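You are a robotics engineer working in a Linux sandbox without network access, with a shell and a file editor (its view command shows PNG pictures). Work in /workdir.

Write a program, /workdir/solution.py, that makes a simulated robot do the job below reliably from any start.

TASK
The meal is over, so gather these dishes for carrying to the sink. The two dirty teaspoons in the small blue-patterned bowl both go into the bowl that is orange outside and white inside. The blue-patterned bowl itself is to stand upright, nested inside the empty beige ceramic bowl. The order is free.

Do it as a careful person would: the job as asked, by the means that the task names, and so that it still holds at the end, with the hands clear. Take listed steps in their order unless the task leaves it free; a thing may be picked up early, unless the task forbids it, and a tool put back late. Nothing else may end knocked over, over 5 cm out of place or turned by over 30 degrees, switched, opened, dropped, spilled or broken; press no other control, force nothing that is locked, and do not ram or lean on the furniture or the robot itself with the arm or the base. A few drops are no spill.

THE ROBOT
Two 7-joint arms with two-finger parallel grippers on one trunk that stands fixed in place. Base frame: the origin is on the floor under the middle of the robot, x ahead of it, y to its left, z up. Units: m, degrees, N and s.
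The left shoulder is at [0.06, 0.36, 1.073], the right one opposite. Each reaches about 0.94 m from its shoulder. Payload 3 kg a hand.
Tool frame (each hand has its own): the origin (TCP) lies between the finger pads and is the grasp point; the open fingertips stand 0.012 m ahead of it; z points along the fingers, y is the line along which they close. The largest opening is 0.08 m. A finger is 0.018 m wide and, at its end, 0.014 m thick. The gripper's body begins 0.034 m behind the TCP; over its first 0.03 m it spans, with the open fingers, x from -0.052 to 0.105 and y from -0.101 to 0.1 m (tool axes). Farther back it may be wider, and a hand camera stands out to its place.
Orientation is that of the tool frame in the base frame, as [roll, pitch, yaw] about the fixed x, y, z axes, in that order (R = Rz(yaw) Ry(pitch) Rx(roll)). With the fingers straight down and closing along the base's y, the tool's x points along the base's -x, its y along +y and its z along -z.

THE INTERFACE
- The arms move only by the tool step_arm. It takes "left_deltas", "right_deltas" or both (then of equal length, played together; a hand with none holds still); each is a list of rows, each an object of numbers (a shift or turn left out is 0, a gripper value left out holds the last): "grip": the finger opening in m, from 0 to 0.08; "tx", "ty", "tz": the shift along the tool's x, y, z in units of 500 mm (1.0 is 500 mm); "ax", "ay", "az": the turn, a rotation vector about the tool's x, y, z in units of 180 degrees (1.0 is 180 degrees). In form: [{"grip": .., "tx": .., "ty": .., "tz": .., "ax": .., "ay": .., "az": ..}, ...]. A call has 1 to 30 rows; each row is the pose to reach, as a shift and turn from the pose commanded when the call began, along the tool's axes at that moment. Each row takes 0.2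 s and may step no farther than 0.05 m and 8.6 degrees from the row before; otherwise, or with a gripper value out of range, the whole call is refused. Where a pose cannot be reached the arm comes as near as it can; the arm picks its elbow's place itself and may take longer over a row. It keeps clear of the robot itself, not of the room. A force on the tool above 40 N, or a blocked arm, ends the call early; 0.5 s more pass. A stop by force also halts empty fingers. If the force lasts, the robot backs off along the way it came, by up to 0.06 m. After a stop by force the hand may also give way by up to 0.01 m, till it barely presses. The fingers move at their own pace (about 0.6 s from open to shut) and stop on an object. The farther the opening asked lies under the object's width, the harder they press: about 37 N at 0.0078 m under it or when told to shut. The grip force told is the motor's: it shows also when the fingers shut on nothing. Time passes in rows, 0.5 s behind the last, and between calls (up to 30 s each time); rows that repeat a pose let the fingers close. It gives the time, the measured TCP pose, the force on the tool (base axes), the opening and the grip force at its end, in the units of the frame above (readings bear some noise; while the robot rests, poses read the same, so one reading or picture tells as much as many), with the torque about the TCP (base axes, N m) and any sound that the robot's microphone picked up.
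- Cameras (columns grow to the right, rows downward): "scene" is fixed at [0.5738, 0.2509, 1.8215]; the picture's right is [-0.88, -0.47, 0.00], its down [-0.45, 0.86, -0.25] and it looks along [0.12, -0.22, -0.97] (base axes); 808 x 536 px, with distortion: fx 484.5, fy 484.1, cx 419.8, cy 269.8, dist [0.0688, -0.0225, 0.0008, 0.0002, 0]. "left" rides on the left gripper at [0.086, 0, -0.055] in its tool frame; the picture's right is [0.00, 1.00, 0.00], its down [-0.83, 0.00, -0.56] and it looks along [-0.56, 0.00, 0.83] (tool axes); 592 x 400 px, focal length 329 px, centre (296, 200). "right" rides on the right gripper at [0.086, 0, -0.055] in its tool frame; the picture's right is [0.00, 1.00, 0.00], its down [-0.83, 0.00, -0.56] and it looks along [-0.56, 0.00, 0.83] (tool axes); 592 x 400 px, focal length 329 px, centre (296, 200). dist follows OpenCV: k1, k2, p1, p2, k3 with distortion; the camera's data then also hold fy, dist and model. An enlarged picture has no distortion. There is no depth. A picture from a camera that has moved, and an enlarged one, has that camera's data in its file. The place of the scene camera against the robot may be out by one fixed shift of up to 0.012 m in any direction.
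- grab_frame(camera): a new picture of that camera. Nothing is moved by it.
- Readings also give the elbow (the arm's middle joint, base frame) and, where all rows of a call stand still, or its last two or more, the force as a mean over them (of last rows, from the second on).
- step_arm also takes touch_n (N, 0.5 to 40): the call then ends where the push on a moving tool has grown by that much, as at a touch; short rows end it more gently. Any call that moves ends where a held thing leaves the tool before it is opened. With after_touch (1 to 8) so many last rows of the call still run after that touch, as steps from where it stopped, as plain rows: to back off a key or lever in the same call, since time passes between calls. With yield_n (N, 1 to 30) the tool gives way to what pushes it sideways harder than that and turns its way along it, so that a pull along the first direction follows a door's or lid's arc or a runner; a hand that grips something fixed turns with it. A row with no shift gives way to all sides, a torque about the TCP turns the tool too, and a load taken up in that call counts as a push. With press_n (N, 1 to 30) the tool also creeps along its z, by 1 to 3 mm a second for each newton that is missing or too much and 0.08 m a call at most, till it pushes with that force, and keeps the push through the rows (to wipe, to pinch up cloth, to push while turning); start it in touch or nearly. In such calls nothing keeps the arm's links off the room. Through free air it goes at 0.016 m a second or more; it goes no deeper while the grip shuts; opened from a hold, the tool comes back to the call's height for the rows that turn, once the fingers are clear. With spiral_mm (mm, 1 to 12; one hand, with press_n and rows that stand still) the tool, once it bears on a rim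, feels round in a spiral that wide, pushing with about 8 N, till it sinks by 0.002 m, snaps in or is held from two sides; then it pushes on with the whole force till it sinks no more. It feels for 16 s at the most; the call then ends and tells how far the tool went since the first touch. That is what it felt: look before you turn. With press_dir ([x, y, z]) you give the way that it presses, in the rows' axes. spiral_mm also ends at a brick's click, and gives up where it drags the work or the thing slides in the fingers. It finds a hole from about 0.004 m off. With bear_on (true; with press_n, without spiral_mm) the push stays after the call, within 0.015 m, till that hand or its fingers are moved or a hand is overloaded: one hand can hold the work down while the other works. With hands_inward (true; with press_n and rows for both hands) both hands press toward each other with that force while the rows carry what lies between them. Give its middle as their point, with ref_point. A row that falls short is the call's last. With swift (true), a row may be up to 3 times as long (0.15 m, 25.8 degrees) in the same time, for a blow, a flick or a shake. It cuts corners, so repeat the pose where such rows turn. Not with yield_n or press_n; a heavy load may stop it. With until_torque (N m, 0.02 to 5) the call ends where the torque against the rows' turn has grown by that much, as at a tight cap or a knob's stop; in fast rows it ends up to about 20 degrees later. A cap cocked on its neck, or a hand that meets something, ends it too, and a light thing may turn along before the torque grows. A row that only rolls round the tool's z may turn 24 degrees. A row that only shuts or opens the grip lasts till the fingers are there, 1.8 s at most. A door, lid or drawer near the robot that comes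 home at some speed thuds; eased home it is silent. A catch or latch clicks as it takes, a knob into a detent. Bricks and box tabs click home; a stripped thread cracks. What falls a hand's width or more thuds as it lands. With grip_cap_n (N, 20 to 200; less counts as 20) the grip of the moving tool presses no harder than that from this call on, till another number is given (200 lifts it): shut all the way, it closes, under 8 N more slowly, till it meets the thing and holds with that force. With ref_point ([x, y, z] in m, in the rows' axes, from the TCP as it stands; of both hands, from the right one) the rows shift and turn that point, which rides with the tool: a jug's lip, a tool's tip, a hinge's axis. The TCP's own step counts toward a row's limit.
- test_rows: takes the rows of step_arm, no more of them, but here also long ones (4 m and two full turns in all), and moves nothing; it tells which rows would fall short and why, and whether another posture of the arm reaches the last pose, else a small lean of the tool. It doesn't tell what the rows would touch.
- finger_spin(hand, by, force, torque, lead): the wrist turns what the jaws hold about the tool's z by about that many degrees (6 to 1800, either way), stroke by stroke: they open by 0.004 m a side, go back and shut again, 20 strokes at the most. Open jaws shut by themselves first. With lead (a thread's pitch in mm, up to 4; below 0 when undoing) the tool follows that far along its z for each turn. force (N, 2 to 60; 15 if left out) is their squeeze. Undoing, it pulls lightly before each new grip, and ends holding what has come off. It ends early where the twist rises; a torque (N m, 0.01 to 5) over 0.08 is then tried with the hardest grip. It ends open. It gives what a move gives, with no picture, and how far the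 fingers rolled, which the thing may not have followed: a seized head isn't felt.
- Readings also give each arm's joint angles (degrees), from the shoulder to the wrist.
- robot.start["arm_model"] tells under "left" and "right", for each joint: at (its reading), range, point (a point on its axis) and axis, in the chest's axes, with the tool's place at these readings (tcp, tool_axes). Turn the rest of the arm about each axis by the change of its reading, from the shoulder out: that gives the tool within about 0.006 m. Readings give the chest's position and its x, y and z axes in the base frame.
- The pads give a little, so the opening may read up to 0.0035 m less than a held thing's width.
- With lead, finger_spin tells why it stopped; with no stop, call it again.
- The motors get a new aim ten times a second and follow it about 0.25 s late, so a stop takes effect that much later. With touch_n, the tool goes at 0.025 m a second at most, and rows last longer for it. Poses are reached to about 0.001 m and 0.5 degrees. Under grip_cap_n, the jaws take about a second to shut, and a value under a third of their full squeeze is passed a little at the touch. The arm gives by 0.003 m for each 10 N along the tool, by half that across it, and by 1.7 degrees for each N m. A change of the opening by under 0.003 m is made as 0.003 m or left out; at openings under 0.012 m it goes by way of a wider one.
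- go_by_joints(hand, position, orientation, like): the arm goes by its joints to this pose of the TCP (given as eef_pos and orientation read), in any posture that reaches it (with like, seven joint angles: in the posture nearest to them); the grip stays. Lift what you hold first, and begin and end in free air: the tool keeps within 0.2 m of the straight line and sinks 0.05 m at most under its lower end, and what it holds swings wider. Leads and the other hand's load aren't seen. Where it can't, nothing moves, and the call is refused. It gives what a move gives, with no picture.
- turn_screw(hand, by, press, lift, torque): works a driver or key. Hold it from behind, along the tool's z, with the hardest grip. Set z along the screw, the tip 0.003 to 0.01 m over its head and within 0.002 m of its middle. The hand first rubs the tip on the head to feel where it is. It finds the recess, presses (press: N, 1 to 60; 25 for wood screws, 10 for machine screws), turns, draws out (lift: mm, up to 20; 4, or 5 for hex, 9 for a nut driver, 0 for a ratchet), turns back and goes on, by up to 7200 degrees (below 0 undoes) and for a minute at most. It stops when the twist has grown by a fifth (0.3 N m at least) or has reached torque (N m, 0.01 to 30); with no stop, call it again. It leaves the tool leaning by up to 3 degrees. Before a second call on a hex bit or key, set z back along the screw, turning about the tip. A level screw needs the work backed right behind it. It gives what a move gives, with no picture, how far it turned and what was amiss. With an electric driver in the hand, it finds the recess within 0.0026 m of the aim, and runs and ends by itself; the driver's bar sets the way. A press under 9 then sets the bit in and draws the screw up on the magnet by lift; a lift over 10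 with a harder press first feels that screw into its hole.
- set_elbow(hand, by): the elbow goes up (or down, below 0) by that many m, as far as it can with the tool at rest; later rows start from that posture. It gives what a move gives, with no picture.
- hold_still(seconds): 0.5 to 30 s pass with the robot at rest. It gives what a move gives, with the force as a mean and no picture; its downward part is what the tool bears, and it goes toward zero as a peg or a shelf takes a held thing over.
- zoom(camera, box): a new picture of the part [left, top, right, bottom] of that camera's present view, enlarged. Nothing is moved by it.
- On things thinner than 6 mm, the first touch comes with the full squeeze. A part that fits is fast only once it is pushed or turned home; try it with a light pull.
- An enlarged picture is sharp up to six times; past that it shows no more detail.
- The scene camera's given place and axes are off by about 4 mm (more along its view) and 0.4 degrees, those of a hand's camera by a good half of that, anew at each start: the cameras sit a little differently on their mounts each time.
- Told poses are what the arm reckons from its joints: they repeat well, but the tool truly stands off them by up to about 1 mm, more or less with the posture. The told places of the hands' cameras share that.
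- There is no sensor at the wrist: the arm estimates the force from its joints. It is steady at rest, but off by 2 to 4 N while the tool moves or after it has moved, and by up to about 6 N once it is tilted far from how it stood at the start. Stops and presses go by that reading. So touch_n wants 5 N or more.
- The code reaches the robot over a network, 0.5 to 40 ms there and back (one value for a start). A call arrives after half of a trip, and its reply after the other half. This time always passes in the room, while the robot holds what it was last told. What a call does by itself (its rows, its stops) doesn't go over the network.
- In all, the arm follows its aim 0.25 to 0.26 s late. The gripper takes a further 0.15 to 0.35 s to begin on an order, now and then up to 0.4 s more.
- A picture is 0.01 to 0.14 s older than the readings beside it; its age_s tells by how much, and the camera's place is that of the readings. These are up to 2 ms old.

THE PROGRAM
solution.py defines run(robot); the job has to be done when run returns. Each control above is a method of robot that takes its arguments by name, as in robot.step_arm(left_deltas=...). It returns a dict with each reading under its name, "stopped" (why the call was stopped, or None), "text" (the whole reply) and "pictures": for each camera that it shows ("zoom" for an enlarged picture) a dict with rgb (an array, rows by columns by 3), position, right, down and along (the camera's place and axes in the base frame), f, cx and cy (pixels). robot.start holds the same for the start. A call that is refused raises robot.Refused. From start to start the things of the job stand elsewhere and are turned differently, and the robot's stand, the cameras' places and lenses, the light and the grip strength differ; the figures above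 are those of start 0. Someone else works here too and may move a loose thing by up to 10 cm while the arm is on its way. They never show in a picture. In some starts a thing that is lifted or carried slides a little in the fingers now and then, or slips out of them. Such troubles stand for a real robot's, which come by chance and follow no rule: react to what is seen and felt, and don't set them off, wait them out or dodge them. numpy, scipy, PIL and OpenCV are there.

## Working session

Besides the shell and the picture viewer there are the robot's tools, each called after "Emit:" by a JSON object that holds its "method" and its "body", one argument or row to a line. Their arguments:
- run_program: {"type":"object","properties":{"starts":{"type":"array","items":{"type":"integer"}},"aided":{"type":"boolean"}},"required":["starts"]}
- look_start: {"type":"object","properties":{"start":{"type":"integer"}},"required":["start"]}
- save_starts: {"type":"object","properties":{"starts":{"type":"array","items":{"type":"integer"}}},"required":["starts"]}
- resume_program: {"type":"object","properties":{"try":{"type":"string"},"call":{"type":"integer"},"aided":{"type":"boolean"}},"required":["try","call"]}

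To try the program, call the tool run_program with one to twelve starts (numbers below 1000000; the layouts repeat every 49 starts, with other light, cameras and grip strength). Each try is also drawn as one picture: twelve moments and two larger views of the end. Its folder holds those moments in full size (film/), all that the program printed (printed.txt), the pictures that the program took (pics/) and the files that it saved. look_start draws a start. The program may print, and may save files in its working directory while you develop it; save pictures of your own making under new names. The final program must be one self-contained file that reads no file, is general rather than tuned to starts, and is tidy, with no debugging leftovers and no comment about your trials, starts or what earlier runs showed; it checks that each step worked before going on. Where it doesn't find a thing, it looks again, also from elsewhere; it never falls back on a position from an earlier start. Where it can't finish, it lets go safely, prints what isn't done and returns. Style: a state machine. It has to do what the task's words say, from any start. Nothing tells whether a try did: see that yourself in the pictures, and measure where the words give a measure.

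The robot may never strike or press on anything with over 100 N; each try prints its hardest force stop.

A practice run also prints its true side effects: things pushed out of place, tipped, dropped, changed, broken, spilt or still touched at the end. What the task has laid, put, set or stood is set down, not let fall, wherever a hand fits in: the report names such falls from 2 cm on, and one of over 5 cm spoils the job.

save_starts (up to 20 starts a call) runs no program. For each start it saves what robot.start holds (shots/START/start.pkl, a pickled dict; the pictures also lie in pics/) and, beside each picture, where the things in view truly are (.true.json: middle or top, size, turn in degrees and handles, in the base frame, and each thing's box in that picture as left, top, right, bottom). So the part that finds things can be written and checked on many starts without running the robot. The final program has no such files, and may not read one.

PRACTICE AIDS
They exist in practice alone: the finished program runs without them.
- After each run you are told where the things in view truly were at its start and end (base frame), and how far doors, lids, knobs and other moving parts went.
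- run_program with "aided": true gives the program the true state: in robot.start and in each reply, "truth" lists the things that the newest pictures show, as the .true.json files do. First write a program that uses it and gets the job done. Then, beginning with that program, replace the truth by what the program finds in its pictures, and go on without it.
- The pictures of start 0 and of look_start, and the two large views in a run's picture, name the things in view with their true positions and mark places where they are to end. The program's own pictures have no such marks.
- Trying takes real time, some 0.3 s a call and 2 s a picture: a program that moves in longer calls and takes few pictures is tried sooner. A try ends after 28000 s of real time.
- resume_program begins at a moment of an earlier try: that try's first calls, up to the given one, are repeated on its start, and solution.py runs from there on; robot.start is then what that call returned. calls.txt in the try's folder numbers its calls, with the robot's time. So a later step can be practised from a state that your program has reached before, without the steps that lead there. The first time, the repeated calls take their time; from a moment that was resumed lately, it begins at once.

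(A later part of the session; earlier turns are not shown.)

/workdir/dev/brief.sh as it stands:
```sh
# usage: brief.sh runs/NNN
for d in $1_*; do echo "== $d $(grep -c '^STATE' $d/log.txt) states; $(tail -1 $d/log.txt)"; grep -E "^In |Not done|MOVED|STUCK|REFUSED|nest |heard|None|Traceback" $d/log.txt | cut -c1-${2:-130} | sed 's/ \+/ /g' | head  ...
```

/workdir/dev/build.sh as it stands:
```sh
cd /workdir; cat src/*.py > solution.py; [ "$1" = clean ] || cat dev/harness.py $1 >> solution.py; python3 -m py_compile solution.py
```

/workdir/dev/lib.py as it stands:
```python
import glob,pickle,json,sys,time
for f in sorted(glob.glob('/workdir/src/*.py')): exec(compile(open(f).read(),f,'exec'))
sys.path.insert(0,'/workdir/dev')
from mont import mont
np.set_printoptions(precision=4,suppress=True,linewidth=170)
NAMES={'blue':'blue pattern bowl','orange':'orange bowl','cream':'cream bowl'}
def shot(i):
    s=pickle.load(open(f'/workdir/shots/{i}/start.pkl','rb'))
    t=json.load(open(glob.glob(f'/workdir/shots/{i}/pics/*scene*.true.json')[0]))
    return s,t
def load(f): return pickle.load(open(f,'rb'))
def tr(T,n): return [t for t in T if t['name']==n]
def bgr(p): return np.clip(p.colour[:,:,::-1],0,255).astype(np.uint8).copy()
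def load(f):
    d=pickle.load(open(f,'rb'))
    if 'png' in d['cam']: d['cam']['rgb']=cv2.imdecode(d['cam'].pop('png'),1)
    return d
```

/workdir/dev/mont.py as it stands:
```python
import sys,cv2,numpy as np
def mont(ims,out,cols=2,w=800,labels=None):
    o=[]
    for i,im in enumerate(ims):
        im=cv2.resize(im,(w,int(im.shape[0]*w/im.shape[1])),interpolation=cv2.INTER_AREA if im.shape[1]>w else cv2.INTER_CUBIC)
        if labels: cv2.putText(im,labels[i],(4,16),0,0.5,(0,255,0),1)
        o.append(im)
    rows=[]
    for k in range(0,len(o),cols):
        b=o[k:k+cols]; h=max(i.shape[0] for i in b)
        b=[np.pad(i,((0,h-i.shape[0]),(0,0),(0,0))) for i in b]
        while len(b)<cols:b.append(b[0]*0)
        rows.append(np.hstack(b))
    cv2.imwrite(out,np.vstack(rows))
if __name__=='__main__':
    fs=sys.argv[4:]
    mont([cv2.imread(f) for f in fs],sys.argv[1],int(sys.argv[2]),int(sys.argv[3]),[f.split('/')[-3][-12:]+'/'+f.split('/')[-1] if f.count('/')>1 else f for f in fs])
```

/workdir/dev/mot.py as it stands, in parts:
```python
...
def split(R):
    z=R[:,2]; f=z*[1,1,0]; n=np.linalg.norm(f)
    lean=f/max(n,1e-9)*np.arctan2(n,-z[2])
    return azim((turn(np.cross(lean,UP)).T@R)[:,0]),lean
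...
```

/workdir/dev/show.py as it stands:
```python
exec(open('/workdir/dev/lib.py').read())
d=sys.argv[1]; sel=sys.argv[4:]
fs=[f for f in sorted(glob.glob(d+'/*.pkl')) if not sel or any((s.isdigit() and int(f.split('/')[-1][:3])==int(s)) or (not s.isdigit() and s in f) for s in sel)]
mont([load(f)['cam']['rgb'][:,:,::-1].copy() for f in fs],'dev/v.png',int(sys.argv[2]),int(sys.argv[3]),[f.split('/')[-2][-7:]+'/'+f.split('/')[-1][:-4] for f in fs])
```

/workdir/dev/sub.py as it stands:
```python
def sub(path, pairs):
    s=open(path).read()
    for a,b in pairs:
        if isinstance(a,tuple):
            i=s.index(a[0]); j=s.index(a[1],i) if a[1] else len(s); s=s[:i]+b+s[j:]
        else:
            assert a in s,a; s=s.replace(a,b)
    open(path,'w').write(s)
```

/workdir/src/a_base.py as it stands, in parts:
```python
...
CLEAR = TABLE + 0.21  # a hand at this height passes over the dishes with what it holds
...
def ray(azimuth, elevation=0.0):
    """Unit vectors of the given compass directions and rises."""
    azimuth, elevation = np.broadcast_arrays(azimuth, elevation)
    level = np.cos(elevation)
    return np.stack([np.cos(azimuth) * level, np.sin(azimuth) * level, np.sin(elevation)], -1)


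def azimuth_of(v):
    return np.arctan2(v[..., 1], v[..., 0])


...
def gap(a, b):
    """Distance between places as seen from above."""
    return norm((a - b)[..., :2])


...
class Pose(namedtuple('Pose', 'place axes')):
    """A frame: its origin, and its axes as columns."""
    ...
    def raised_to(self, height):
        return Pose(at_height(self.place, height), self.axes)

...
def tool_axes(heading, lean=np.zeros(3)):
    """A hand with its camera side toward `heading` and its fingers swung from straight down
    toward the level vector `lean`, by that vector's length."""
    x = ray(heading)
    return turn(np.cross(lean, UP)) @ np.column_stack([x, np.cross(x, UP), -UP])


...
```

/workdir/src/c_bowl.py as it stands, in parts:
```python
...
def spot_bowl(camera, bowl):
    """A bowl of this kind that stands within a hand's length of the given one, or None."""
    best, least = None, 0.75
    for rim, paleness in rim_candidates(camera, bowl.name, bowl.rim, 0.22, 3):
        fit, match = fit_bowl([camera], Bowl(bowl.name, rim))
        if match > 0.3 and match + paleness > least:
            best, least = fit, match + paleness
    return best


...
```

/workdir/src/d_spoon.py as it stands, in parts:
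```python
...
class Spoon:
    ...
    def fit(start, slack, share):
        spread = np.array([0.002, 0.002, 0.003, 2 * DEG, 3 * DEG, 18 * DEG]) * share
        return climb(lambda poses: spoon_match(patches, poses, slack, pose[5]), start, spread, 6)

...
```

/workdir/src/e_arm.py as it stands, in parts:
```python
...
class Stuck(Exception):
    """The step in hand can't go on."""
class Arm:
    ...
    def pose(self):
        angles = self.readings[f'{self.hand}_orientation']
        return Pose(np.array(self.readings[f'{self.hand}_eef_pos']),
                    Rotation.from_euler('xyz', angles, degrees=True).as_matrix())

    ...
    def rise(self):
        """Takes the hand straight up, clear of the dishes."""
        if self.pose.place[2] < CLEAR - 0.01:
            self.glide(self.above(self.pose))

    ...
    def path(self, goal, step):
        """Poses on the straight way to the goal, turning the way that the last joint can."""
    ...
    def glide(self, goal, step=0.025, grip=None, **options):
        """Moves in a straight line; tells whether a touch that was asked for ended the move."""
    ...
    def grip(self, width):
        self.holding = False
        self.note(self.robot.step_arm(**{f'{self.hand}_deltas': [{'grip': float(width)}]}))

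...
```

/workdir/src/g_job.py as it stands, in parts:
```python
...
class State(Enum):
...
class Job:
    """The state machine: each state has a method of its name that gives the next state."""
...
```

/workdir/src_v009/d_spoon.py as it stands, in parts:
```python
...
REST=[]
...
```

Emit:
{"method": "run_program", "body": {
  "starts": [12,22,14,8,5,20],
  "aided": true
}}

```text
start 12: the program ran to its end; ended at 246 s after 183 calls; force stops 0; side effects: none; picture: runs/010_start12/film.png
truly, at the start (base frame, m): dirty teaspoon middle [0.816, -0.092, 0.79], turned -64.0 degrees; orange bowl middle [0.751, -0.386, 0.788], turned 71.0 degrees; dirty teaspoon middle [0.785, -0.091, 0.79], turned -104.0 degrees; blue pattern bowl middle [0.8, -0.06, 0.776], turned -90.0 degrees; cream bowl middle [0.672, 0.134, 0.776], turned 98.0 degrees
truly, at the end (base frame, m): dirty teaspoon middle [0.729, -0.378, 0.792], turned -153.0 degrees; orange bowl middle [0.751, -0.386, 0.788], turned 71.0 degrees; dirty teaspoon middle [0.746, -0.406, 0.791], turned -155.0 degrees; blue pattern bowl middle [0.677, 0.139, 0.783], turned -39.0 degrees; cream bowl middle [0.671, 0.134, 0.776], turned 99.0 degrees
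In GRIP_SPOON, the held thing slipped out of the fingers.
In GRIP_SPOON, the held thing slipped out of the fingers.
Done: both teaspoons are in the orange bowl and the blue bowl is nested.
real 322 robot 245.5 pics 83

start 22: the program ran to its end; ended at 174 s after 131 calls; force stops 0; side effects: none; picture: runs/010_start22/film.png
truly, at the start (base frame, m): dirty teaspoon middle [0.766, -0.092, 0.79], turned -64.0 degrees; orange bowl middle [0.594, -0.451, 0.788], turned -99.0 degrees; dirty teaspoon middle [0.735, -0.091, 0.79], turned -104.0 degrees; blue pattern bowl middle [0.75, -0.06, 0.776], turned -90.0 degrees; cream bowl middle [0.621, 0.302, 0.776], turned 75.0 degrees
truly, at the end (base frame, m): dirty teaspoon middle [0.596, -0.466, 0.787], turned -130.0 degrees; orange bowl middle [0.594, -0.451, 0.788], turned -99.0 degrees; dirty teaspoon middle [0.581, -0.469, 0.792], turned -169.0 degrees; blue pattern bowl middle [0.618, 0.299, 0.783], turned -134.0 degrees; cream bowl middle [0.62, 0.305, 0.776], turned 75.0 degrees
Done: both teaspoons are in the orange bowl and the blue bowl is nested.
real 231 robot 173.7 pics 59

start 14: the program ran to its end; ended at 172 s after 131 calls; force stops 0; side effects: none; picture: runs/010_start14/film.png
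truly, at the start (base frame, m): dirty teaspoon middle [0.816, -0.042, 0.79], turned -64.0 degrees; orange bowl middle [0.617, -0.152, 0.788], turned 178.0 degrees; dirty teaspoon middle [0.785, -0.041, 0.79], turned -104.0 degrees; blue pattern bowl middle [0.8, -0.01, 0.776], turned -90.0 degrees; cream bowl middle [0.729, 0.248, 0.776], turned 38.0 degrees
truly, at the end (base frame, m): dirty teaspoon middle [0.597, -0.144, 0.792], turned -153.0 degrees; orange bowl middle [0.617, -0.152, 0.788], turned 178.0 degrees; dirty teaspoon middle [0.61, -0.176, 0.792], turned -156.0 degrees; blue pattern bowl middle [0.73, 0.245, 0.783], turned -121.0 degrees; cream bowl middle [0.727, 0.25, 0.776], turned 38.0 degrees
Done: both teaspoons are in the orange bowl and the blue bowl is nested.
real 227 robot 171.9 pics 59

start 8: the program ran to its end; ended at 170 s after 132 calls; force stops 0; side effects: none; picture: runs/010_start8/film.png
truly, at the start (base frame, m): dirty teaspoon middle [0.866, -0.092, 0.79], turned -64.0 degrees; orange bowl middle [0.768, -0.358, 0.788], turned -40.0 degrees; dirty teaspoon middle [0.835, -0.091, 0.79], turned -104.0 degrees; blue pattern bowl middle [0.85, -0.06, 0.776], turned -90.0 degrees; cream bowl middle [0.799, 0.326, 0.776], turned 59.0 degrees
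truly, at the end (base frame, m): dirty teaspoon middle [0.743, -0.351, 0.792], turned -150.0 degrees; orange bowl middle [0.768, -0.358, 0.788], turned -40.0 degrees; dirty teaspoon middle [0.762, -0.381, 0.792], turned -154.0 degrees; blue pattern bowl middle [0.8, 0.327, 0.783], turned -111.0 degrees; cream bowl middle [0.797, 0.33, 0.776], turned 61.0 degrees
Done: both teaspoons are in the orange bowl and the blue bowl is nested.
real 208 robot 170.3 pics 59

start 5: the program ran to its end; ended at 247 s after 183 calls; force stops 0; side effects: none; picture: runs/010_start5/film.png
truly, at the start (base frame, m): dirty teaspoon middle [0.816, -0.092, 0.79], turned -64.0 degrees; orange bowl middle [0.662, -0.42, 0.788], turned 174.0 degrees; dirty teaspoon middle [0.785, -0.091, 0.79], turned -104.0 degrees; blue pattern bowl middle [0.8, -0.06, 0.776], turned -90.0 degrees; cream bowl middle [0.678, 0.241, 0.776], turned -12.0 degrees
truly, at the end (base frame, m): dirty teaspoon middle [0.643, -0.409, 0.792], turned -160.0 degrees; orange bowl middle [0.662, -0.42, 0.788], turned 174.0 degrees; dirty teaspoon middle [0.654, -0.438, 0.791], turned -163.0 degrees; blue pattern bowl middle [0.676, 0.236, 0.783], turned -133.0 degrees; cream bowl middle [0.678, 0.243, 0.776], turned -11.0 degrees
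In GRIP_SPOON, the held thing slipped out of the fingers.
In GRIP_SPOON, the held thing slipped out of the fingers.
Done: both teaspoons are in the orange bowl and the blue bowl is nested.
real 306 robot 246.5 pics 83

start 20: the program ran to its end; ended at 238 s after 179 calls; force stops 0; side effects: none; picture: runs/010_start20/film.png
truly, at the start (base frame, m): dirty teaspoon middle [0.866, -0.142, 0.79], turned -64.0 degrees; orange bowl middle [0.785, -0.43, 0.788], turned -102.0 degrees; dirty teaspoon middle [0.835, -0.141, 0.79], turned -104.0 degrees; blue pattern bowl middle [0.85, -0.11, 0.776], turned -90.0 degrees; cream bowl middle [0.7, 0.224, 0.776], turned 151.0 degrees
truly, at the end (base frame, m): dirty teaspoon middle [0.766, -0.422, 0.791], turned -150.0 degrees; orange bowl middle [0.785, -0.43, 0.788], turned -102.0 degrees; dirty teaspoon middle [0.776, -0.457, 0.793], turned -155.0 degrees; blue pattern bowl middle [0.699, 0.219, 0.783], turned -131.0 degrees; cream bowl middle [0.699, 0.225, 0.776], turned 151.0 degrees
In LAY_SPOON, the held thing slipped out of the fingers.
Done: both teaspoons are in the orange bowl and the blue bowl is nested.
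real 329 robot 237.8 pics 81
```

```bash
cd /workdir; sh dev/brief.sh runs/010; grep -hE "find_spoons|fit_held|inspect|see_held" runs/010_start{12,22}/log.txt | cut -c1-235 | sed 's/ \+/ /g'; grep -h -B2 "left the tool" runs/010_*/log.txt | grep " c" | cut -c1-125 | sed 's/ \+/ /g'
```

```text
== runs/010_start12 27 states; real 322 robot 245.5 pics 83
In GRIP_SPOON, the held thing slipped out of the fingers.
In GRIP_SPOON, the held thing slipped out of the fingers.
 nest 0.36 [-22. -1. 16.] 24
 nest 0.92 [5. 5. 9.] 1
== runs/010_start14 17 states; real 227 robot 171.9 pics 59
 nest 0.36 [-20. 1. 15.] 21
 nest 0.92 [ 2. -5. 9.] 0
== runs/010_start20 25 states; real 329 robot 237.8 pics 81
In LAY_SPOON, the held thing slipped out of the fingers.
 nest 0.38 [-22. -6. 19.] 27
 [59] has_moved blue MOVED [0.6993 0.0518 0.803 ] err 203 m 0.06 0.43 0.27 0.12
 nest 0.82 [-0. -6. 9.] 1
== runs/010_start22 17 states; real 231 robot 173.7 pics 59
 nest 0.40 [-23. -2. 20.] 27
 nest 0.86 [-2. -6. 10.] 0
== runs/010_start5 27 states; real 306 robot 246.5 pics 83
In GRIP_SPOON, the held thing slipped out of the fingers.
In GRIP_SPOON, the held thing slipped out of the fingers.
 nest 0.38 [-23. -6. 19.] 28
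 nest 0.76 [-1. -7. 9.] 1
== runs/010_start8 17 states; real 208 robot 170.3 pics 59
 nest 0.38 [ 9. -17. 22.] 22
 nest 0.84 [ 2. -3. 9.] 1
 [5] inspect orange [ 0.7518 -0.3848 0.825 ] err 1 dz -2 bias [ 2. -7. 0.] m 0.71 0.19 0.10 0.82 0.64
 [5] find_spoons 4.3s N=0 REST [0.27 0.39]
 [9] inspect blue [ 0.7976 -0.0597 0.803 ] err 2 dz -4 bias [-2. -3. -0.] m 0.50 0.16 0.11 0.81 0.56
 [9] find_spoons 3.6s N=2 [0.56 0.66] [ 0.7825 -0.0901 0.7905] [-105. 23. -0.] err [-3. 1. -1.] 4 | [0.48 0.67] [ 0.8134 -0.0911 0.7926] [-65. 27. -10.] err [-3. -0. 1.] 6 REST [0.47 0.67]
 [15] fit_held_spoon 0.8s ('0.70 pitch 23 (exp 23) [0.0449 0.0007] roll 0', ('miderr', array([ 0., -0., 2.])))
 [21] inspect orange [ 0.7516 -0.3849 0.825 ] err 1 dz -2 bias [ 2. -7. 0.] m 0.68 0.19 0.12 0.83 0.64
 [21] find_spoons 7.1s N=1 [0.53 0.81] [ 0.7454 -0.4052 0.7924] [-155. 30. 5.] err [-1. 1. 0.] 3 REST [0.14 0.02]
 [25] inspect blue [ 0.7976 -0.0599 0.803 ] err 2 dz -4 bias [-2. -3. -0.] m 0.48 0.16 0.11 0.80 0.58
 [25] find_spoons 6.6s N=1 [0.61 0.67] [ 0.8136 -0.091 0.792 ] [-65. 27. 2.] err [-3. 1. 3.] 5 REST [0.17 0.05]
 [33] inspect orange [ 0.7516 -0.385 0.825 ] err 1 dz -2 bias [ 2. -7. 0.] m 0.66 0.19 0.15 0.83 0.63
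 [33] find_spoons 4.0s N=1 [0.56 0.76] [ 0.7464 -0.4052 0.7913] [-155. 31. 8.] err [0. 1. 0.] 1 REST [0.28 0.03]
 [37] inspect blue [ 0.7973 -0.0598 0.803 ] err 3 dz -5 bias [-2. -4. -0.] m 0.51 0.15 0.12 0.79 0.57
 [37] find_spoons 5.6s N=1 [0.56 0.68] [ 0.8145 -0.0882 0.7915] [-60. 28. 3.] err [-3. 1. 3.] 5 REST [0.25 0.03]
 [45] inspect orange [ 0.7519 -0.3848 0.825 ] err 2 dz -2 bias [ 2. -7. 0.] m 0.68 0.18 0.14 0.78 0.65
 [45] find_spoons 3.8s N=1 [0.56 0.78] [ 0.7463 -0.4049 0.7919] [-155. 30. 6.] err [-0. 1. 0.] 3 REST [0.14 0.03]
 [49] inspect blue [ 0.7974 -0.0597 0.803 ] err 3 dz -4 bias [-2. -3. -0.] m 0.51 0.16 0.11 0.80 0.58
 [49] find_spoons 5.5s N=1 [0.56 0.69] [ 0.8133 -0.089 0.7917] [-63. 27. 4.] err [-3. -0. 2.] 5 REST [0.2 0.02]
 [55] fit_held_spoon 2.2s ('0.66 pitch 29 (exp 27) [ 0.0422 -0.0033] roll 0', ('miderr', array([0., 1., 1.])))
 [61] inspect orange [ 0.7517 -0.3849 0.825 ] err 1 dz -2 bias [ 2. -7. 0.] m 0.70 0.18 0.13 0.82 0.63
 [61] find_spoons 2.7s N=2 [0.61 0.77] [ 0.7462 -0.4049 0.7919] [-155. 30. 5.] err [-0. 1. -0.] 3 | [0.62 0.72] [ 0.729 -0.3775 0.7927] [-153. 31. -5.] err [-1. 1. -0.] 2 REST [0.62 0.72]
 [65] inspect cream [0.6739 0.1357 0.801 ] err 2 dz -1 bias [-0. 4. 0.] m 0.81 0.15 0.18 0.93 0.62
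 [69] inspect blue [ 0.8017 -0.0607 0.803 ] err 2 dz -1 bias [ 2. 2. -0.] m 0.88 0.13 0.12 0.89 0.63
 [69] find_spoons 5.6s N=0 REST [0.24 0.3 ]
 [73] see_held_bowl tilt 1.1 seen 2.2 err [ 1. -1. 1.] m 0.44 0.45
 [75] see_held_bowl tilt 0.6 seen 1.2 err [1. 0. 1.] m 0.40 0.40
 [81] inspect cream [0.6729 0.135 0.801 ] err 2 dz -1 bias [-1. 4. 0.] m 0.82 0.16 0.15 0.89 0.66
 [5] inspect orange [ 0.5911 -0.4492 0.825 ] err 3 dz 0 bias [-4. 9. 0.] m 0.95 0.10 0.11 0.86 0.53
 [5] find_spoons 5.4s N=0 REST [0.23 0.42]
 [9] inspect blue [ 0.75 -0.0622 0.803 ] err 2 dz -2 bias [ 3. -1. -0.] m 0.82 0.16 0.15 0.80 0.55
 [9] find_spoons 5.0s N=2 [0.56 0.65] [ 0.7354 -0.0931 0.7921] [-105. 23. -0.] err [-0. -2. 1.] 4 | [0.46 0.68] [ 0.7664 -0.0936 0.7931] [-64. 25. -12.] err [ 1. -3. 0.] 8 REST [0.44 0.68]
 [15] fit_held_spoon 0.8s ('0.57 pitch 22 (exp 23) [ 0.0447 -0.0054] roll 0', ('miderr', array([-4., -1., -2.])))
 [21] inspect orange [ 0.591 -0.4489 0.825 ] err 4 dz 1 bias [-4. 10. 0.] m 0.92 0.11 0.13 0.89 0.57
 [21] find_spoons 7.1s N=1 [0.5 0.71] [ 0.5778 -0.4666 0.791 ] [-168. 30. 1.] err [-4. 3. -2.] 5 REST [0.26 0.04]
 [25] inspect blue [ 0.7501 -0.0624 0.803 ] err 2 dz -2 bias [ 3. -1. -0.] m 0.82 0.16 0.13 0.84 0.55
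 [25] find_spoons 10.1s N=1 [0.58 0.67] [ 0.7669 -0.0939 0.7912] [-64. 27. 1.] err [ 1. -2. 2.] 3 REST [0.27 0.02]
 [31] fit_held_spoon 0.8s ('0.39 pitch 72 (exp 27) [ 0.0544 -0.012 ] roll 0', ('miderr', array([-2., -0., 5.])))
 [37] inspect orange [ 0.5911 -0.4488 0.825 ] err 4 dz 1 bias [-4. 10. 0.] m 0.94 0.12 0.10 0.88 0.55
 [37] find_spoons 2.7s N=2 [0.56 0.64] [ 0.5929 -0.4645 0.7849] [-129. 25. -1.] err [-3. 1. -3.] 5 | [0.5 0.66] [ 0.5791 -0.4664 0.7899] [-168. 31. 3.] err [-2. 2. -2.] 4 REST [0.48 0.64]
 [41] inspect cream [0.6202 0.3012 0.801 ] err 1 dz -2 bias [ 1. -8. 0.] m 0.68 0.11 0.12 0.94 0.71
 [45] inspect blue [ 0.7503 -0.0612 0.803 ] err 1 dz -1 bias [ 1. -6. -0.] m 0.85 0.08 0.09 0.90 0.66
 [45] find_spoons 5.2s N=0 REST [0.18 0.39]
 [49] see_held_bowl tilt 1.1 seen 0.7 err [2. 1. 1.] m 0.50 0.51
 [51] see_held_bowl tilt 1.8 seen 1.8 err [ 3. -1. 1.] m 0.59 0.75
 [57] inspect cream [0.6188 0.3043 0.801 ] err 1 dz -2 bias [ 1. -8. 0.] m 0.75 0.12 0.08 0.89 0.71
 c62 step right t85.4 [0.8296, -0.1273, 0.8131] [16, 68, 0, 48, 0, 60, -100] F [-1.1, -1.1, -0.1] w 0.0112 
 c63 step right t87.1 [0.8299, -0.1274, 0.8627] [16, 63, 1, 50, 0, 64, -100] F [-0.4, -0.6, -1.3] w 0.0 stopped in row 5 (ri
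 c88 step right t123.7 [0.8342, -0.123, 0.8123] [19, 67, -1, 52, -13, 55, -96] F [-1.1, 0.0, 0.6] w 0.0115 
 c89 step right t125.5 [0.8342, -0.1228, 0.862] [19, 62, 0, 54, -13, 58, -97] F [-1.8, -0.1, -0.5] w 0.0 stopped in row 5 (r
 c63 step right t87.6 [0.8878, -0.1799, 0.8587] [12, 65, 2, 52, -12, 46, -101] F [0.8, 0.0, -1.4] w 0.0122 
 c64 step right t88.0 [0.8871, -0.1794, 0.8666] [12, 64, 2, 53, -12, 46, -101] F [1.4, -0.8, -1.2] w 0.0 stopped in row 1 (r
 c25 step right t35.5 [0.7753, -0.1322, 0.8076] [17, 56, 1, 72, -1, 52, -57] F [1.0, 1.2, -0.8] w 0.0112 
 c26 step right t37.1 [0.775, -0.132, 0.8572] [17, 51, 2, 73, -1, 56, -57] F [1.7, 0.5, -0.4] w 0.0 stopped in row 5 (right 
 c88 step right t122.9 [0.8349, -0.1289, 0.8123] [16, 71, 1, 44, 0, 62, -101] F [0.7, 1.1, 0.2] w 0.0112 
 c89 step right t124.5 [0.8352, -0.1291, 0.8621] [16, 65, 2, 46, -1, 65, -101] F [1.6, 0.8, -0.4] w 0.0 stopped in row 5 (ri
```

```bash
cd /workdir && python3 - <<'E'
exec(open('dev/lib.py').read())
import re
for d in sorted(glob.glob('runs/00[89]_*')+glob.glob('runs/010_*'),key=lambda d:int(d.split('start')[1])):
    fs=sorted(glob.glob(d+'/*lay_spoon*.pkl')); log=open(d+'/log.txt').read()
    r=pickle.load(open(fs[0],'rb'))['r']
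    print(d[5:],r['right_grasp_force'],r['right_gripper_width'],'slips',log.count('left the tool'),[int(a)-int(b) for a,b in re.findall(r'pitch (-?\d+) \(exp (-?\d+)\)',log)][:8])
E
grep -A12 "\[59\] has_moved" runs/010_start20/log.txt | cut -c1-170| sed 's/ \+/ /g'; grep -B5 "\[59\] has_moved" runs/010_start20/log.txt | cut -c1-170| sed 's/ \+/ /g'; python3 dev/show.py runs/010_start20 4 450 58 59 60 63
```

```text
008_start0 37.3 0.011 slips 0 [1, 0]
008_start2 26.5 0.011 slips 0 [1, -2]
009_start5 31.0 0.0114 slips 1 [-3, 3, 3, 3, 10, 1, 0]
010_start5 31.1 0.0112 slips 2 [-2, -2]
009_start8 33.4 0.0111 slips 0 [1, 1]
010_start8 33.3 0.0111 slips 0 [21, 3]
009_start11 25.2 0.0112 slips 1 [1, 2]
009_start12 21.5 0.0115 slips 0 [0, 0, 0, 1, 0, 0, 0]
010_start12 21.4 0.0115 slips 2 [0, 2]
009_start14 22.9 0.0114 slips 0 [2, -1]
010_start14 22.9 0.011 slips 0 [0, 0]
009_start17 32.3 0.0113 slips 0 [-2, 14]
009_start20 39.0 0.011 slips 1 [20, -2, -4, -3, 0]
010_start20 38.6 0.0103 slips 1 [1, 4]
009_start22 44.1 0.0109 slips 0 [1, -1, 2, 0, -1, 0, 0]
010_start22 43.3 0.0111 slips 0 [-1, 45]
009_start23 36.6 0.0109 slips 0 [0, 1, 0, 0, 0]
009_start26 43.9 0.011 slips 0 [-1, -4]
 [59] has_moved blue MOVED [0.6993 0.0518 0.803 ] err 203 m 0.06 0.43 0.27 0.12
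 c132 step left t182.9 [0.777, -0.0661, 0.8509] [30, 58, 1, 68, -2, 29, -89] F [1.6, -1.0, 1.6] w 0.035 
STATE FIND_BOWL
 c133 step left t184.5 [0.76, -0.0563, 0.9592] [29, 44, 2, 77, -3, 34, -88] F [2.2, -0.6, 1.2] w 0.035 
 c134 go_b left t186.0 [0.6695, 0.073, 0.978] [31, 29, 1, 93, -29, 64, -70] F [0.8, -1.6, 0.2] w 0.035 
 c136 go_b left t187.7 [0.717, -0.0126, 0.9749] [36, 49, 1, 60, -29, 78, -72] F [-1.5, -0.1, -0.3] w 0.035 
 c138 go_b left t189.1 [0.6238, -0.0211, 0.9706] [42, 35, 0, 84, -35, 75, -60] F [1.3, -1.5, -0.7] w 0.035 
 c141 go_b left t194.0 [0.8018, 0.0526, 0.9692] [20, 39, 4, 92, 5, 13, -190] F [-0.8, -0.8, -1.0] w 0.035 
 c143 go_b left t195.7 [0.8317, -0.0303, 0.9761] [27, 54, 0, 58, 0, 40, -180] F [0.0, 0.0, 2.3] w 0.035 
 c145 go_b left t197.4 [0.7468, -0.0548, 0.969] [32, 39, -1, 92, -9, 13, -168] F [0.7, -0.2, -0.5] w 0.035 
 [67] inspect blue [ 0.8759 -0.045 0.803 ] err 2 dz 2 bias [ 4. 7. -0.] m 0.26 0.40 0.23 0.07 0.74 0.10 0.12 0.71 0.10 0.10 0.82 0.67
 [67] find_spoons 6.4s N=0 REST [0.33 0.27]
STATE GRIP_BOWL
 c128 step left t179.2 [0.7775, -0.0658, 0.8517] [30, 58, 1, 68, -2, 29, -89] F [0.1, -1.3, 2.0] w 0.035 
 TRUE-MOVE blue [0.851, -0.106, 0.776] 0
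 [58] has_moved blue no m 0.74
 c130 step left t181.5 [0.7891, -0.0736, 0.8194] [30, 66, 1, 58, -2, 32, -89] F [-0.8, -0.9, 3.6] w 0.035 
 TRUE-MOVE blue [0.877, -0.046, 0.776] 0
 [59] has_moved blue MOVED [0.6993 0.0518 0.803 ] err 203 m 0.06 0.43 0.27 0.12
```

View /workdir/dev/v.png

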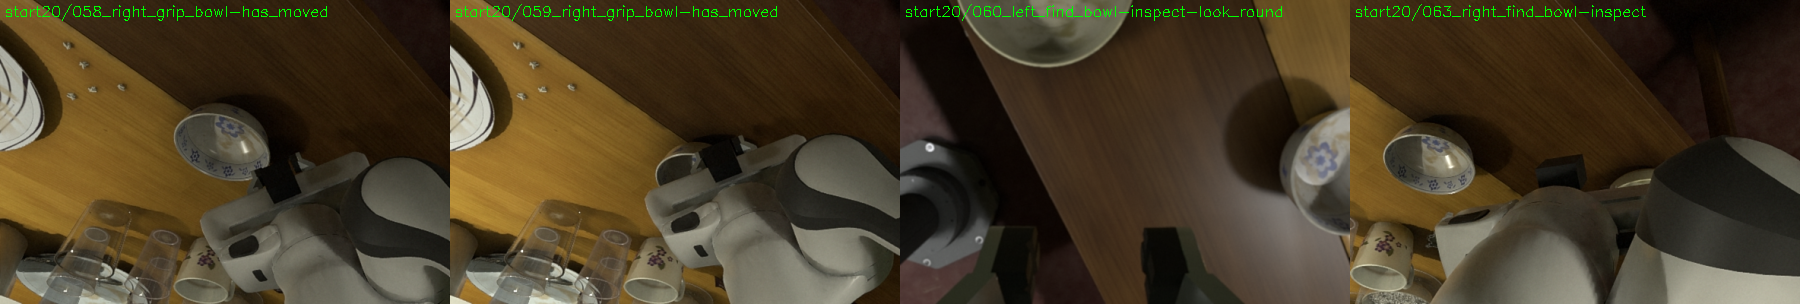

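```bash
cd /workdir && python3 - <<'E'
exec(open('dev/sub.py').read())
sub('src/c_bowl.py',[("if match > 0.3 and match + paleness > least:","if match > 0.3 and match + paleness > least and gap(fit.rim, bowl.rim) < 0.135:")])
E
cat > dev/scen_drop.py <<'E'
def scenario():
    rng = np.random.default_rng(int(abs(_S.start['left_eef_pos'][0]) * 1e4) + 1)
    orig = Job.lay_spoon; n = [0]
    def lay(self):
        n[0] += 1
        if n[0] in (1, 3):
            arm = self.arm; u = max(rng.uniform(-0.2, 0.7), 0); arm.rise(); bowl = self.bowls['orange']
            handle = azimuth_of(bowl.rim - self.watcher.pose.place) - np.pi / 2
            hover = Pose(bowl.rim + ray(handle) * 0.05, tool_axes(handle)).raised_to(CLEAR)
            way = arm.path(hover, 0.01); arm.glide(way[int(u * len(way))])
            arm.grip(0.03); self.robot.hold_still(seconds=1.0)
            raise Stuck(f'TEST drop at {u:.2f}')
        return orig(self)
    Job.lay_spoon = lay
    Job.check_nest = lambda self: State.FINISH
E
sh dev/build.sh dev/scen_drop.py
```

```text
(no output)
```

Emit:
{"method": "run_program", "body": {
  "starts": [0,1,3,4,6,23,24,29],
  "aided": true
}}

```text
start 0: the program ran to its end; ended at 562 s after 334 calls; force stops 0; side effects: none; picture: runs/011_start0/film.png
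truly, at the start (base frame, m): dirty teaspoon middle [0.816, -0.042, 0.79], turned -64.0 degrees; orange bowl middle [0.654, -0.293, 0.788], turned 95.0 degrees; dirty teaspoon middle [0.785, -0.041, 0.79], turned -104.0 degrees; blue pattern bowl middle [0.8, -0.01, 0.776], turned -90.0 degrees; cream bowl middle [0.72, 0.338, 0.776], turned -45.0 degrees
truly, at the end (base frame, m): dirty teaspoon middle [0.647, -0.314, 0.792], turned -160.0 degrees; orange bowl middle [0.654, -0.293, 0.788], turned 95.0 degrees; dirty teaspoon middle [0.642, -0.177, 0.757], turned -162.0 degrees; blue pattern bowl middle [0.8, -0.01, 0.776], turned -90.0 degrees; cream bowl middle [0.72, 0.338, 0.776], turned -45.0 degrees
In LAY_SPOON, TEST drop at 0.45.
In LAY_SPOON, TEST drop at 0.47.
Not done: 1 of the 2 teaspoons seen in the orange bowl.
Not done: the blue bowl is not seen nested in the beige bowl.
real 808 robot 561.7 pics 137

start 1: the program ran to its end; ended at 727 s after 479 calls; force stops 0; side effects: none; picture: runs/011_start1/film.png
truly, at the start (base frame, m): dirty teaspoon middle [0.816, -0.092, 0.79], turned -64.0 degrees; orange bowl middle [0.746, -0.27, 0.788], turned -174.0 degrees; dirty teaspoon middle [0.785, -0.091, 0.79], turned -104.0 degrees; blue pattern bowl middle [0.8, -0.06, 0.776], turned -90.0 degrees; cream bowl middle [0.633, 0.215, 0.776], turned 9.0 degrees
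truly, at the end (base frame, m): dirty teaspoon middle [0.742, -0.285, 0.789], turned -155.0 degrees; orange bowl middle [0.746, -0.27, 0.788], turned -174.0 degrees; dirty teaspoon middle [0.74, -0.282, 0.786], turned -156.0 degrees; blue pattern bowl middle [0.761, 0.011, 0.776], turned -89.0 degrees; cream bowl middle [0.633, 0.215, 0.776], turned 9.0 degrees
In LAY_SPOON, TEST drop at 0.00.
In LAY_SPOON, TEST drop at 0.12.
In SEARCH_TABLE, the right hand was held up on its way.
In SEARCH_TABLE, the right hand was held up on its way.
In SEARCH_TABLE, the right hand was held up on its way.
In GRIP_BOWL, the blue bowl is out of sight.
In SEARCH_TABLE, the right hand was held up on its way.
In SEARCH_TABLE, the right hand was held up on its way.
In SURVEY, the right hand was held up on its way.
Not done: 1 of the 2 teaspoons seen in the orange bowl.
Not done: the blue bowl is not seen nested in the beige bowl.
real 979 robot 727.0 pics 225

start 3: the program ran to its end; ended at 160 s after 114 calls; force stops 0; side effects: none; picture: runs/011_start3/film.png
truly, at the start (base frame, m): dirty teaspoon middle [0.766, -0.142, 0.79], turned -64.0 degrees; orange bowl middle [0.657, -0.423, 0.788], turned 51.0 degrees; dirty teaspoon middle [0.735, -0.141, 0.79], turned -104.0 degrees; blue pattern bowl middle [0.75, -0.11, 0.776], turned -90.0 degrees; cream bowl middle [0.695, 0.067, 0.776], turned -33.0 degrees
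truly, at the end (base frame, m): dirty teaspoon middle [0.645, -0.442, 0.792], turned -163.0 degrees; orange bowl middle [0.657, -0.423, 0.788], turned 51.0 degrees; dirty teaspoon middle [0.659, -0.409, 0.787], turned -143.0 degrees; blue pattern bowl middle [0.75, -0.11, 0.776], turned -90.0 degrees; cream bowl middle [0.695, 0.067, 0.776], turned -33.0 degrees
In LAY_SPOON, TEST drop at 0.24.
In LAY_SPOON, TEST drop at 0.63.
Not done: the blue bowl is not seen nested in the beige bowl.
real 246 robot 159.9 pics 49

start 4: the program ran to its end; ended at 296 s after 203 calls; force stops 0; side effects: none; picture: runs/011_start4/film.png
truly, at the start (base frame, m): dirty teaspoon middle [0.766, -0.142, 0.79], turned -64.0 degrees; orange bowl middle [0.615, -0.374, 0.788], turned 99.0 degrees; dirty teaspoon middle [0.735, -0.141, 0.79], turned -104.0 degrees; blue pattern bowl middle [0.75, -0.11, 0.776], turned -90.0 degrees; cream bowl middle [0.652, 0.202, 0.776], turned -52.0 degrees
truly, at the end (base frame, m): dirty teaspoon middle [0.604, -0.393, 0.792], turned -167.0 degrees; orange bowl middle [0.615, -0.374, 0.788], turned 99.0 degrees; dirty teaspoon middle [0.593, -0.362, 0.792], turned -163.0 degrees; blue pattern bowl middle [0.75, -0.11, 0.776], turned -90.0 degrees; cream bowl middle [0.652, 0.202, 0.776], turned -52.0 degrees
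In LAY_SPOON, TEST drop at 0.70.
In LAY_SPOON, TEST drop at 0.00.
Not done: the blue bowl is not seen nested in the beige bowl.
real 438 robot 296.4 pics 85

start 6: the program ran to its end; ended at 272 s after 181 calls; force stops 0; side effects: none; picture: runs/011_start6/film.png
truly, at the start (base frame, m): dirty teaspoon middle [0.766, -0.092, 0.79], turned -64.0 degrees; orange bowl middle [0.712, -0.392, 0.788], turned -105.0 degrees; dirty teaspoon middle [0.735, -0.091, 0.79], turned -104.0 degrees; blue pattern bowl middle [0.75, -0.06, 0.776], turned -90.0 degrees; cream bowl middle [0.59, 0.326, 0.776], turned -23.0 degrees
truly, at the end (base frame, m): dirty teaspoon middle [0.702, -0.413, 0.792], turned -159.0 degrees; orange bowl middle [0.712, -0.392, 0.788], turned -105.0 degrees; dirty teaspoon middle [0.726, -0.368, 0.796], turned -158.0 degrees; blue pattern bowl middle [0.75, -0.06, 0.776], turned -90.0 degrees; cream bowl middle [0.59, 0.326, 0.776], turned -23.0 degrees
In LAY_SPOON, TEST drop at 0.43.
In LAY_SPOON, TEST drop at 0.00.
Not done: the blue bowl is not seen nested in the beige bowl.
real 414 robot 272.3 pics 77

start 23: the program ran to its end; ended at 623 s after 417 calls; force stops 0; side effects: none; picture: runs/011_start23/film.png
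truly, at the start (base frame, m): dirty teaspoon middle [0.866, -0.042, 0.79], turned -64.0 degrees; orange bowl middle [0.686, -0.187, 0.788], turned -93.0 degrees; dirty teaspoon middle [0.835, -0.041, 0.79], turned -104.0 degrees; blue pattern bowl middle [0.85, -0.01, 0.776], turned -90.0 degrees; cream bowl middle [0.716, 0.193, 0.776], turned 1.0 degrees; rice crumb middle [0.9, -0.198, 0.753], turned 50.0 degrees
truly, at the end (base frame, m): dirty teaspoon middle [0.679, -0.21, 0.792], turned -152.0 degrees; orange bowl middle [0.686, -0.187, 0.788], turned -93.0 degrees; dirty teaspoon middle [0.799, -0.099, 0.757], turned 19.0 degrees; blue pattern bowl middle [0.745, 0.02, 0.776], turned -98.0 degrees; cream bowl middle [0.716, 0.193, 0.776], turned 1.0 degrees
In LAY_SPOON, TEST drop at 0.53.
In SEARCH_TABLE, the right hand was held up on its way.
In SURVEY, the right hand was held up on its way.
In SEARCH_TABLE, the right hand was held up on its way.
In SEARCH_TABLE, the right hand was held up on its way.
In SEARCH_TABLE, the right hand was held up on its way.
In SEARCH_TABLE, the right hand was held up on its way.
In SEARCH_TABLE, the right hand was held up on its way.
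In SEARCH_TABLE, the right hand was held up on its way.
Not done: 1 of the 2 teaspoons seen in the orange bowl.
Not done: the blue bowl is not seen nested in the beige bowl.
real 1183 robot 623.0 pics 193

start 24: the program ran to its end; ended at 351 s after 235 calls; force stops 0; side effects: none; picture: runs/011_start24/film.png
truly, at the start (base frame, m): dirty teaspoon middle [0.816, -0.142, 0.79], turned -64.0 degrees; orange bowl middle [0.654, -0.46, 0.788], turned 73.0 degrees; dirty teaspoon middle [0.785, -0.141, 0.79], turned -104.0 degrees; blue pattern bowl middle [0.8, -0.11, 0.776], turned -90.0 degrees; cream bowl middle [0.699, 0.306, 0.776], turned 65.0 degrees
truly, at the end (base frame, m): dirty teaspoon middle [0.645, -0.481, 0.792], turned -163.0 degrees; orange bowl middle [0.654, -0.46, 0.788], turned 73.0 degrees; dirty teaspoon middle [0.638, -0.449, 0.789], turned -161.0 degrees; blue pattern bowl middle [0.8, -0.11, 0.776], turned -90.0 degrees; cream bowl middle [0.699, 0.306, 0.776], turned 65.0 degrees
In LAY_SPOON, TEST drop at 0.25.
In LAY_SPOON, TEST drop at 0.59.
Not done: the blue bowl is not seen nested in the beige bowl.
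real 515 robot 351.0 pics 103

start 29: the program ran to its end; ended at 450 s after 290 calls; force stops 0; side effects: bowl orange was pushed out of place; picture: runs/011_start29/film.png
truly, at the start (base frame, m): dirty teaspoon middle [0.866, -0.092, 0.79], turned -64.0 degrees; orange bowl middle [0.72, -0.256, 0.788], turned -3.0 degrees; dirty teaspoon middle [0.835, -0.091, 0.79], turned -104.0 degrees; blue pattern bowl middle [0.85, -0.06, 0.776], turned -90.0 degrees; cream bowl middle [0.689, 0.179, 0.776], turned -103.0 degrees; rice crumb middle [0.9, -0.248, 0.753], turned 50.0 degrees; rice crumb middle [0.912, -0.226, 0.753], turned -90.0 degrees
truly, at the end (base frame, m): dirty teaspoon middle [0.665, -0.225, 0.784], turned -146.0 degrees; orange bowl middle [0.674, -0.22, 0.788], turned 6.0 degrees; dirty teaspoon middle [0.66, -0.22, 0.787], turned -141.0 degrees; blue pattern bowl middle [0.85, -0.06, 0.776], turned -90.0 degrees; cream bowl middle [0.689, 0.179, 0.776], turned -103.0 degrees
In LAY_SPOON, TEST drop at 0.00.
In LAY_SPOON, TEST drop at 0.11.
In LAY_SPOON, the held thing slipped out of the fingers.
Not done: the blue bowl is not seen nested in the beige bowl.
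real 650 robot 449.6 pics 129
```

```bash
cd /workdir && cat > dev/key.sh <<'E'
# usage: key.sh log from count
grep -E "^STATE (SEARCH|DRAG|GRIP|LAY|SET|FIND_B)|find_spoons|plan_|fit_held|^In |TRUE|REFUSED|changed_|search_bowl|nest |MOVED|STUCK|stopped|see_held" $1 | grep -v "N=0" | sed 's/ \+/ /g; s/REST.*//; s/stopped in row/stop/; s/; the commanded.*//' | cut -c1-215 | sed -n "${2:-1},$((${2:-1}+${3:-40}))p"
E
sh dev/key.sh runs/011_start0/log.txt 1 48; echo; grep -B4 -m2 "held up" runs/011_start1/log.txt | cut -c1-200 | sed 's/ \+/ /g';  grep -B4 -m2 "held up" runs/011_start23/log.txt | cut -c1-200 | sed 's/ \+/ /g'
```

```text
 [9] find_spoons 7.2s N=2 [0.56 0.61] [ 0.7849 -0.0403 0.7922] [-104. 23. -1.] err [-1. 1. 2.] 3 | [0.55 0.67] [ 0.8155 -0.0402 0.7938] [-64. 26. -11.] err [-0. 1. 2.] 8 
STATE GRIP_SPOON
 [9] plan_spoon_grasp 0.5s [ 0.7745 -0.0804 0.8099] hd -104 lean [ 0. 0. -0.] open 0.036
In LAY_SPOON, TEST drop at 0.45.
 [21] find_spoons 14.0s N=1 [0.55 0.67] [ 0.8163 -0.0409 0.7918] [-64. 27. 1.] err [0. 1. 3.] 3 
STATE GRIP_SPOON
 [21] plan_spoon_grasp 0.7s [ 0.8339 -0.077 0.8121] hd -61 lean [12. -7. -0.] open 0.036
STATE LAY_SPOON
 [27] fit_held_spoon 1.3s ('0.59 pitch 15 (exp 14) [ 0.045 -0.003] roll 0', ('miderr', array([-1., -0., 1.])))
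 [27] plan_laying 0.3s [ 0.6167 -0.3277 0.8322] hd -158 lean [-21. -9. -0.]
 [33] find_spoons 4.5s N=1 [0.55 0.74] [ 0.6475 -0.3147 0.7911] [-159. 30. 5.] err [ 0. -1. -1.] 2 
STATE SEARCH_TABLE
 [38] changed_places 0.0s [array([ 0.7125, -0.1593]), array([ 0.8445, -0.1083]), array([0.4485, 0.0597]), array([0.4035, 0.2397])]
 [41] find_spoons 7.8s N=1 [0.8 0.85] [ 0.6937 -0.159 0.754 ] [-173. -3. 0.] err [ 1. 0. -5.] 7 
STATE GRIP_SPOON
 [41] plan_spoon_grasp 1.1s None
STATE DRAG_SPOON
 [41] plan_dragging 3.2s [ 0.6876 -0.1616 0.7718] hd -120 lean [-14. -24. -0.] [-0.0181 0.0676 0. ]
 c95 step right t148.8 [0.6886, -0.1613, 0.7759] [22, 56, 0, 74, -18, 73, -29] F [0.3, -3.2, 1.7] w 0.0 stop 8 (right hand): the force on the tool changed by as much as was asked; the 
STATE SEARCH_TABLE
 [46] changed_places 0.0s [array([ 0.7094, -0.0992]), array([ 0.8444, -0.1082]), array([0.4604, 0.3538]), array([0.4064, 0.2398])]
 [49] find_spoons 4.3s N=1 [0.82 0.86] [ 0.6799 -0.1024 0.7554] [-171. -3. 1.] err [ 1. -1. -3.] 6 
STATE GRIP_SPOON
 [49] plan_spoon_grasp 0.7s [ 0.6749 -0.1032 0.7662] hd -171 lean [ 1. -4. -0.] open 0.036
In LAY_SPOON, TEST drop at 0.47.
 [57] find_spoons 4.2s N=1 [0.56 0.73] [ 0.6479 -0.3146 0.7905] [-159. 30. 5.] err [ 1. -1. -2.] 3 
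STATE SEARCH_TABLE
 [62] changed_places 0.0s [array([ 0.6467, -0.2074]), array([ 0.8447, -0.1084]), array([0.4397, 0.1706]), array([0.4547, 0.0596])]
 [65] find_spoons 4.6s N=2 [0.44 0.7 ] [ 0.6282 -0.2004 0.7575] [-174. 5. 192.] err [-89. -10. -1.] 142 | [0.46 0.56] [ 0.6488 -0.3143 0.7922] [-159. 31. 8.] err [ 2. -1. 0.] 3 
STATE GRIP_SPOON
 [65] plan_spoon_grasp 0.7s None
STATE DRAG_SPOON
 [65] plan_dragging 1.0s [ 0.5931 -0.2033 0.772 ] hd -60 lean [ 20. -35. -0.] [0.0362 0.1352 0. ]
STATE SEARCH_TABLE
 [70] changed_places 0.0s [array([ 0.6106, -0.1713]), array([ 0.8446, -0.1083]), array([0.4666, 0.3507]), array([0.3976, 0.2457])]
 [73] find_spoons 8.0s N=1 [0.53 0.84] [ 0.6405 -0.1683 0.758 ] [166. 5. 183.] err [-86. 21. -0.] 142 
STATE GRIP_SPOON
 [73] plan_spoon_grasp 0.8s [ 0.597 -0.1573 0.7739] hd 169 lean [ 8. -18. -0.] open 0.036
STATE SEARCH_TABLE
 [81] changed_places 0.0s [array([ 0.6077, -0.1744]), array([ 0.8447, -0.1084]), array([0.4637, 0.3536]), array([0.4457, 0.1706])]
 [84] find_spoons 3.4s N=1 [0.52 0.82] [ 0.6397 -0.1711 0.7575] [171. 4. 179.] err [-88. 14. -1.] 142 
STATE GRIP_SPOON
 [84] plan_spoon_grasp 0.6s [ 0.5865 -0.1628 0.7739] hd 174 lean [ 10. -17. -0.] open 0.036
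STATE SEARCH_TABLE
 [92] changed_places 0.0s [array([ 0.6016, -0.1862]), array([ 0.8446, -0.1082]), array([0.4306, 0.0178]), array([0.4786, 0.3478])]
 [95] find_spoons 3.5s N=1 [0.53 0.83] [ 0.6389 -0.1751 0.758 ] [-177. 4. 188.] err [-89. -5. -1.] 142 
STATE GRIP_SPOON
 [95] plan_spoon_grasp 0.6s [ 0.585 -0.1782 0.7736] hd -173 lean [ 14. -19. -0.] open 0.024
STATE SEARCH_TABLE

 c164 go_b right t236.3 [0.4239, 0.2196, 0.9696] [65, 36, 1, 83, -36, 75, -59] F [0.4, -1.0, 0.0] w 0.0206 
 c166 go_b right t237.8 [0.5131, 0.2486, 0.9755] [59, 50, 2, 59, -30, 79, -72] F [-0.7, 0.1, -1.1] w 0.0206 
 REFUSED go_by_joints it found no way there; nothing moved
 c169 step right t241.5 [0.5056, 0.1762, 0.9768] [107, 88, -97, 82, 66, 86, -116] F [-0.7, -1.5, 0.3] w 0.0206 
In SEARCH_TABLE, the right hand was held up on its way.
--
 c201 step right t296.5 [0.4345, 0.1928, 0.9711] [58, 33, 8, 88, -39, 76, -57] F [-1.2, -0.8, 0.2] w 0.0206 
 c203 go_b right t297.8 [0.5251, 0.219, 0.9758] [57, 45, 1, 67, -29, 76, -70] F [-0.3, -2.7, -0.8] w 0.0206 
 REFUSED go_by_joints it found no way there; nothing moved
 c206 step right t298.8 [0.5184, 0.1771, 0.9764] [55, 36, 1, 82, -30, 69, -69] F [-0.3, -0.5, 0.6] w 0.0206 
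In SEARCH_TABLE, the right hand was held up on its way.
 REFUSED go_by_joints it found no way there; nothing moved
 c143 step right t207.1 [0.4832, 0.2008, 0.9757] [59, 36, 1, 82, -30, 71, -67] F [0.9, -0.7, 0.0] w 0.019 
 REFUSED go_by_joints it found no way there; nothing moved
 c146 step right t209.8 [0.4784, 0.1644, 0.977] [111, 59, -73, 92, 31, 67, -102] F [0.7, 0.1, -0.2] w 0.019 
In SEARCH_TABLE, the right hand was held up on its way.
STATE RECOVER
STATE SURVEY
 REFUSED go_by_joints it found no way there; nothing moved
 c148 step right t210.5 [0.4784, 0.1645, 0.9766] [111, 59, -73, 92, 31, 67, -102] F [1.7, 0.1, -0.2] w 0.019 
In SURVEY, the right hand was held up on its way.
```

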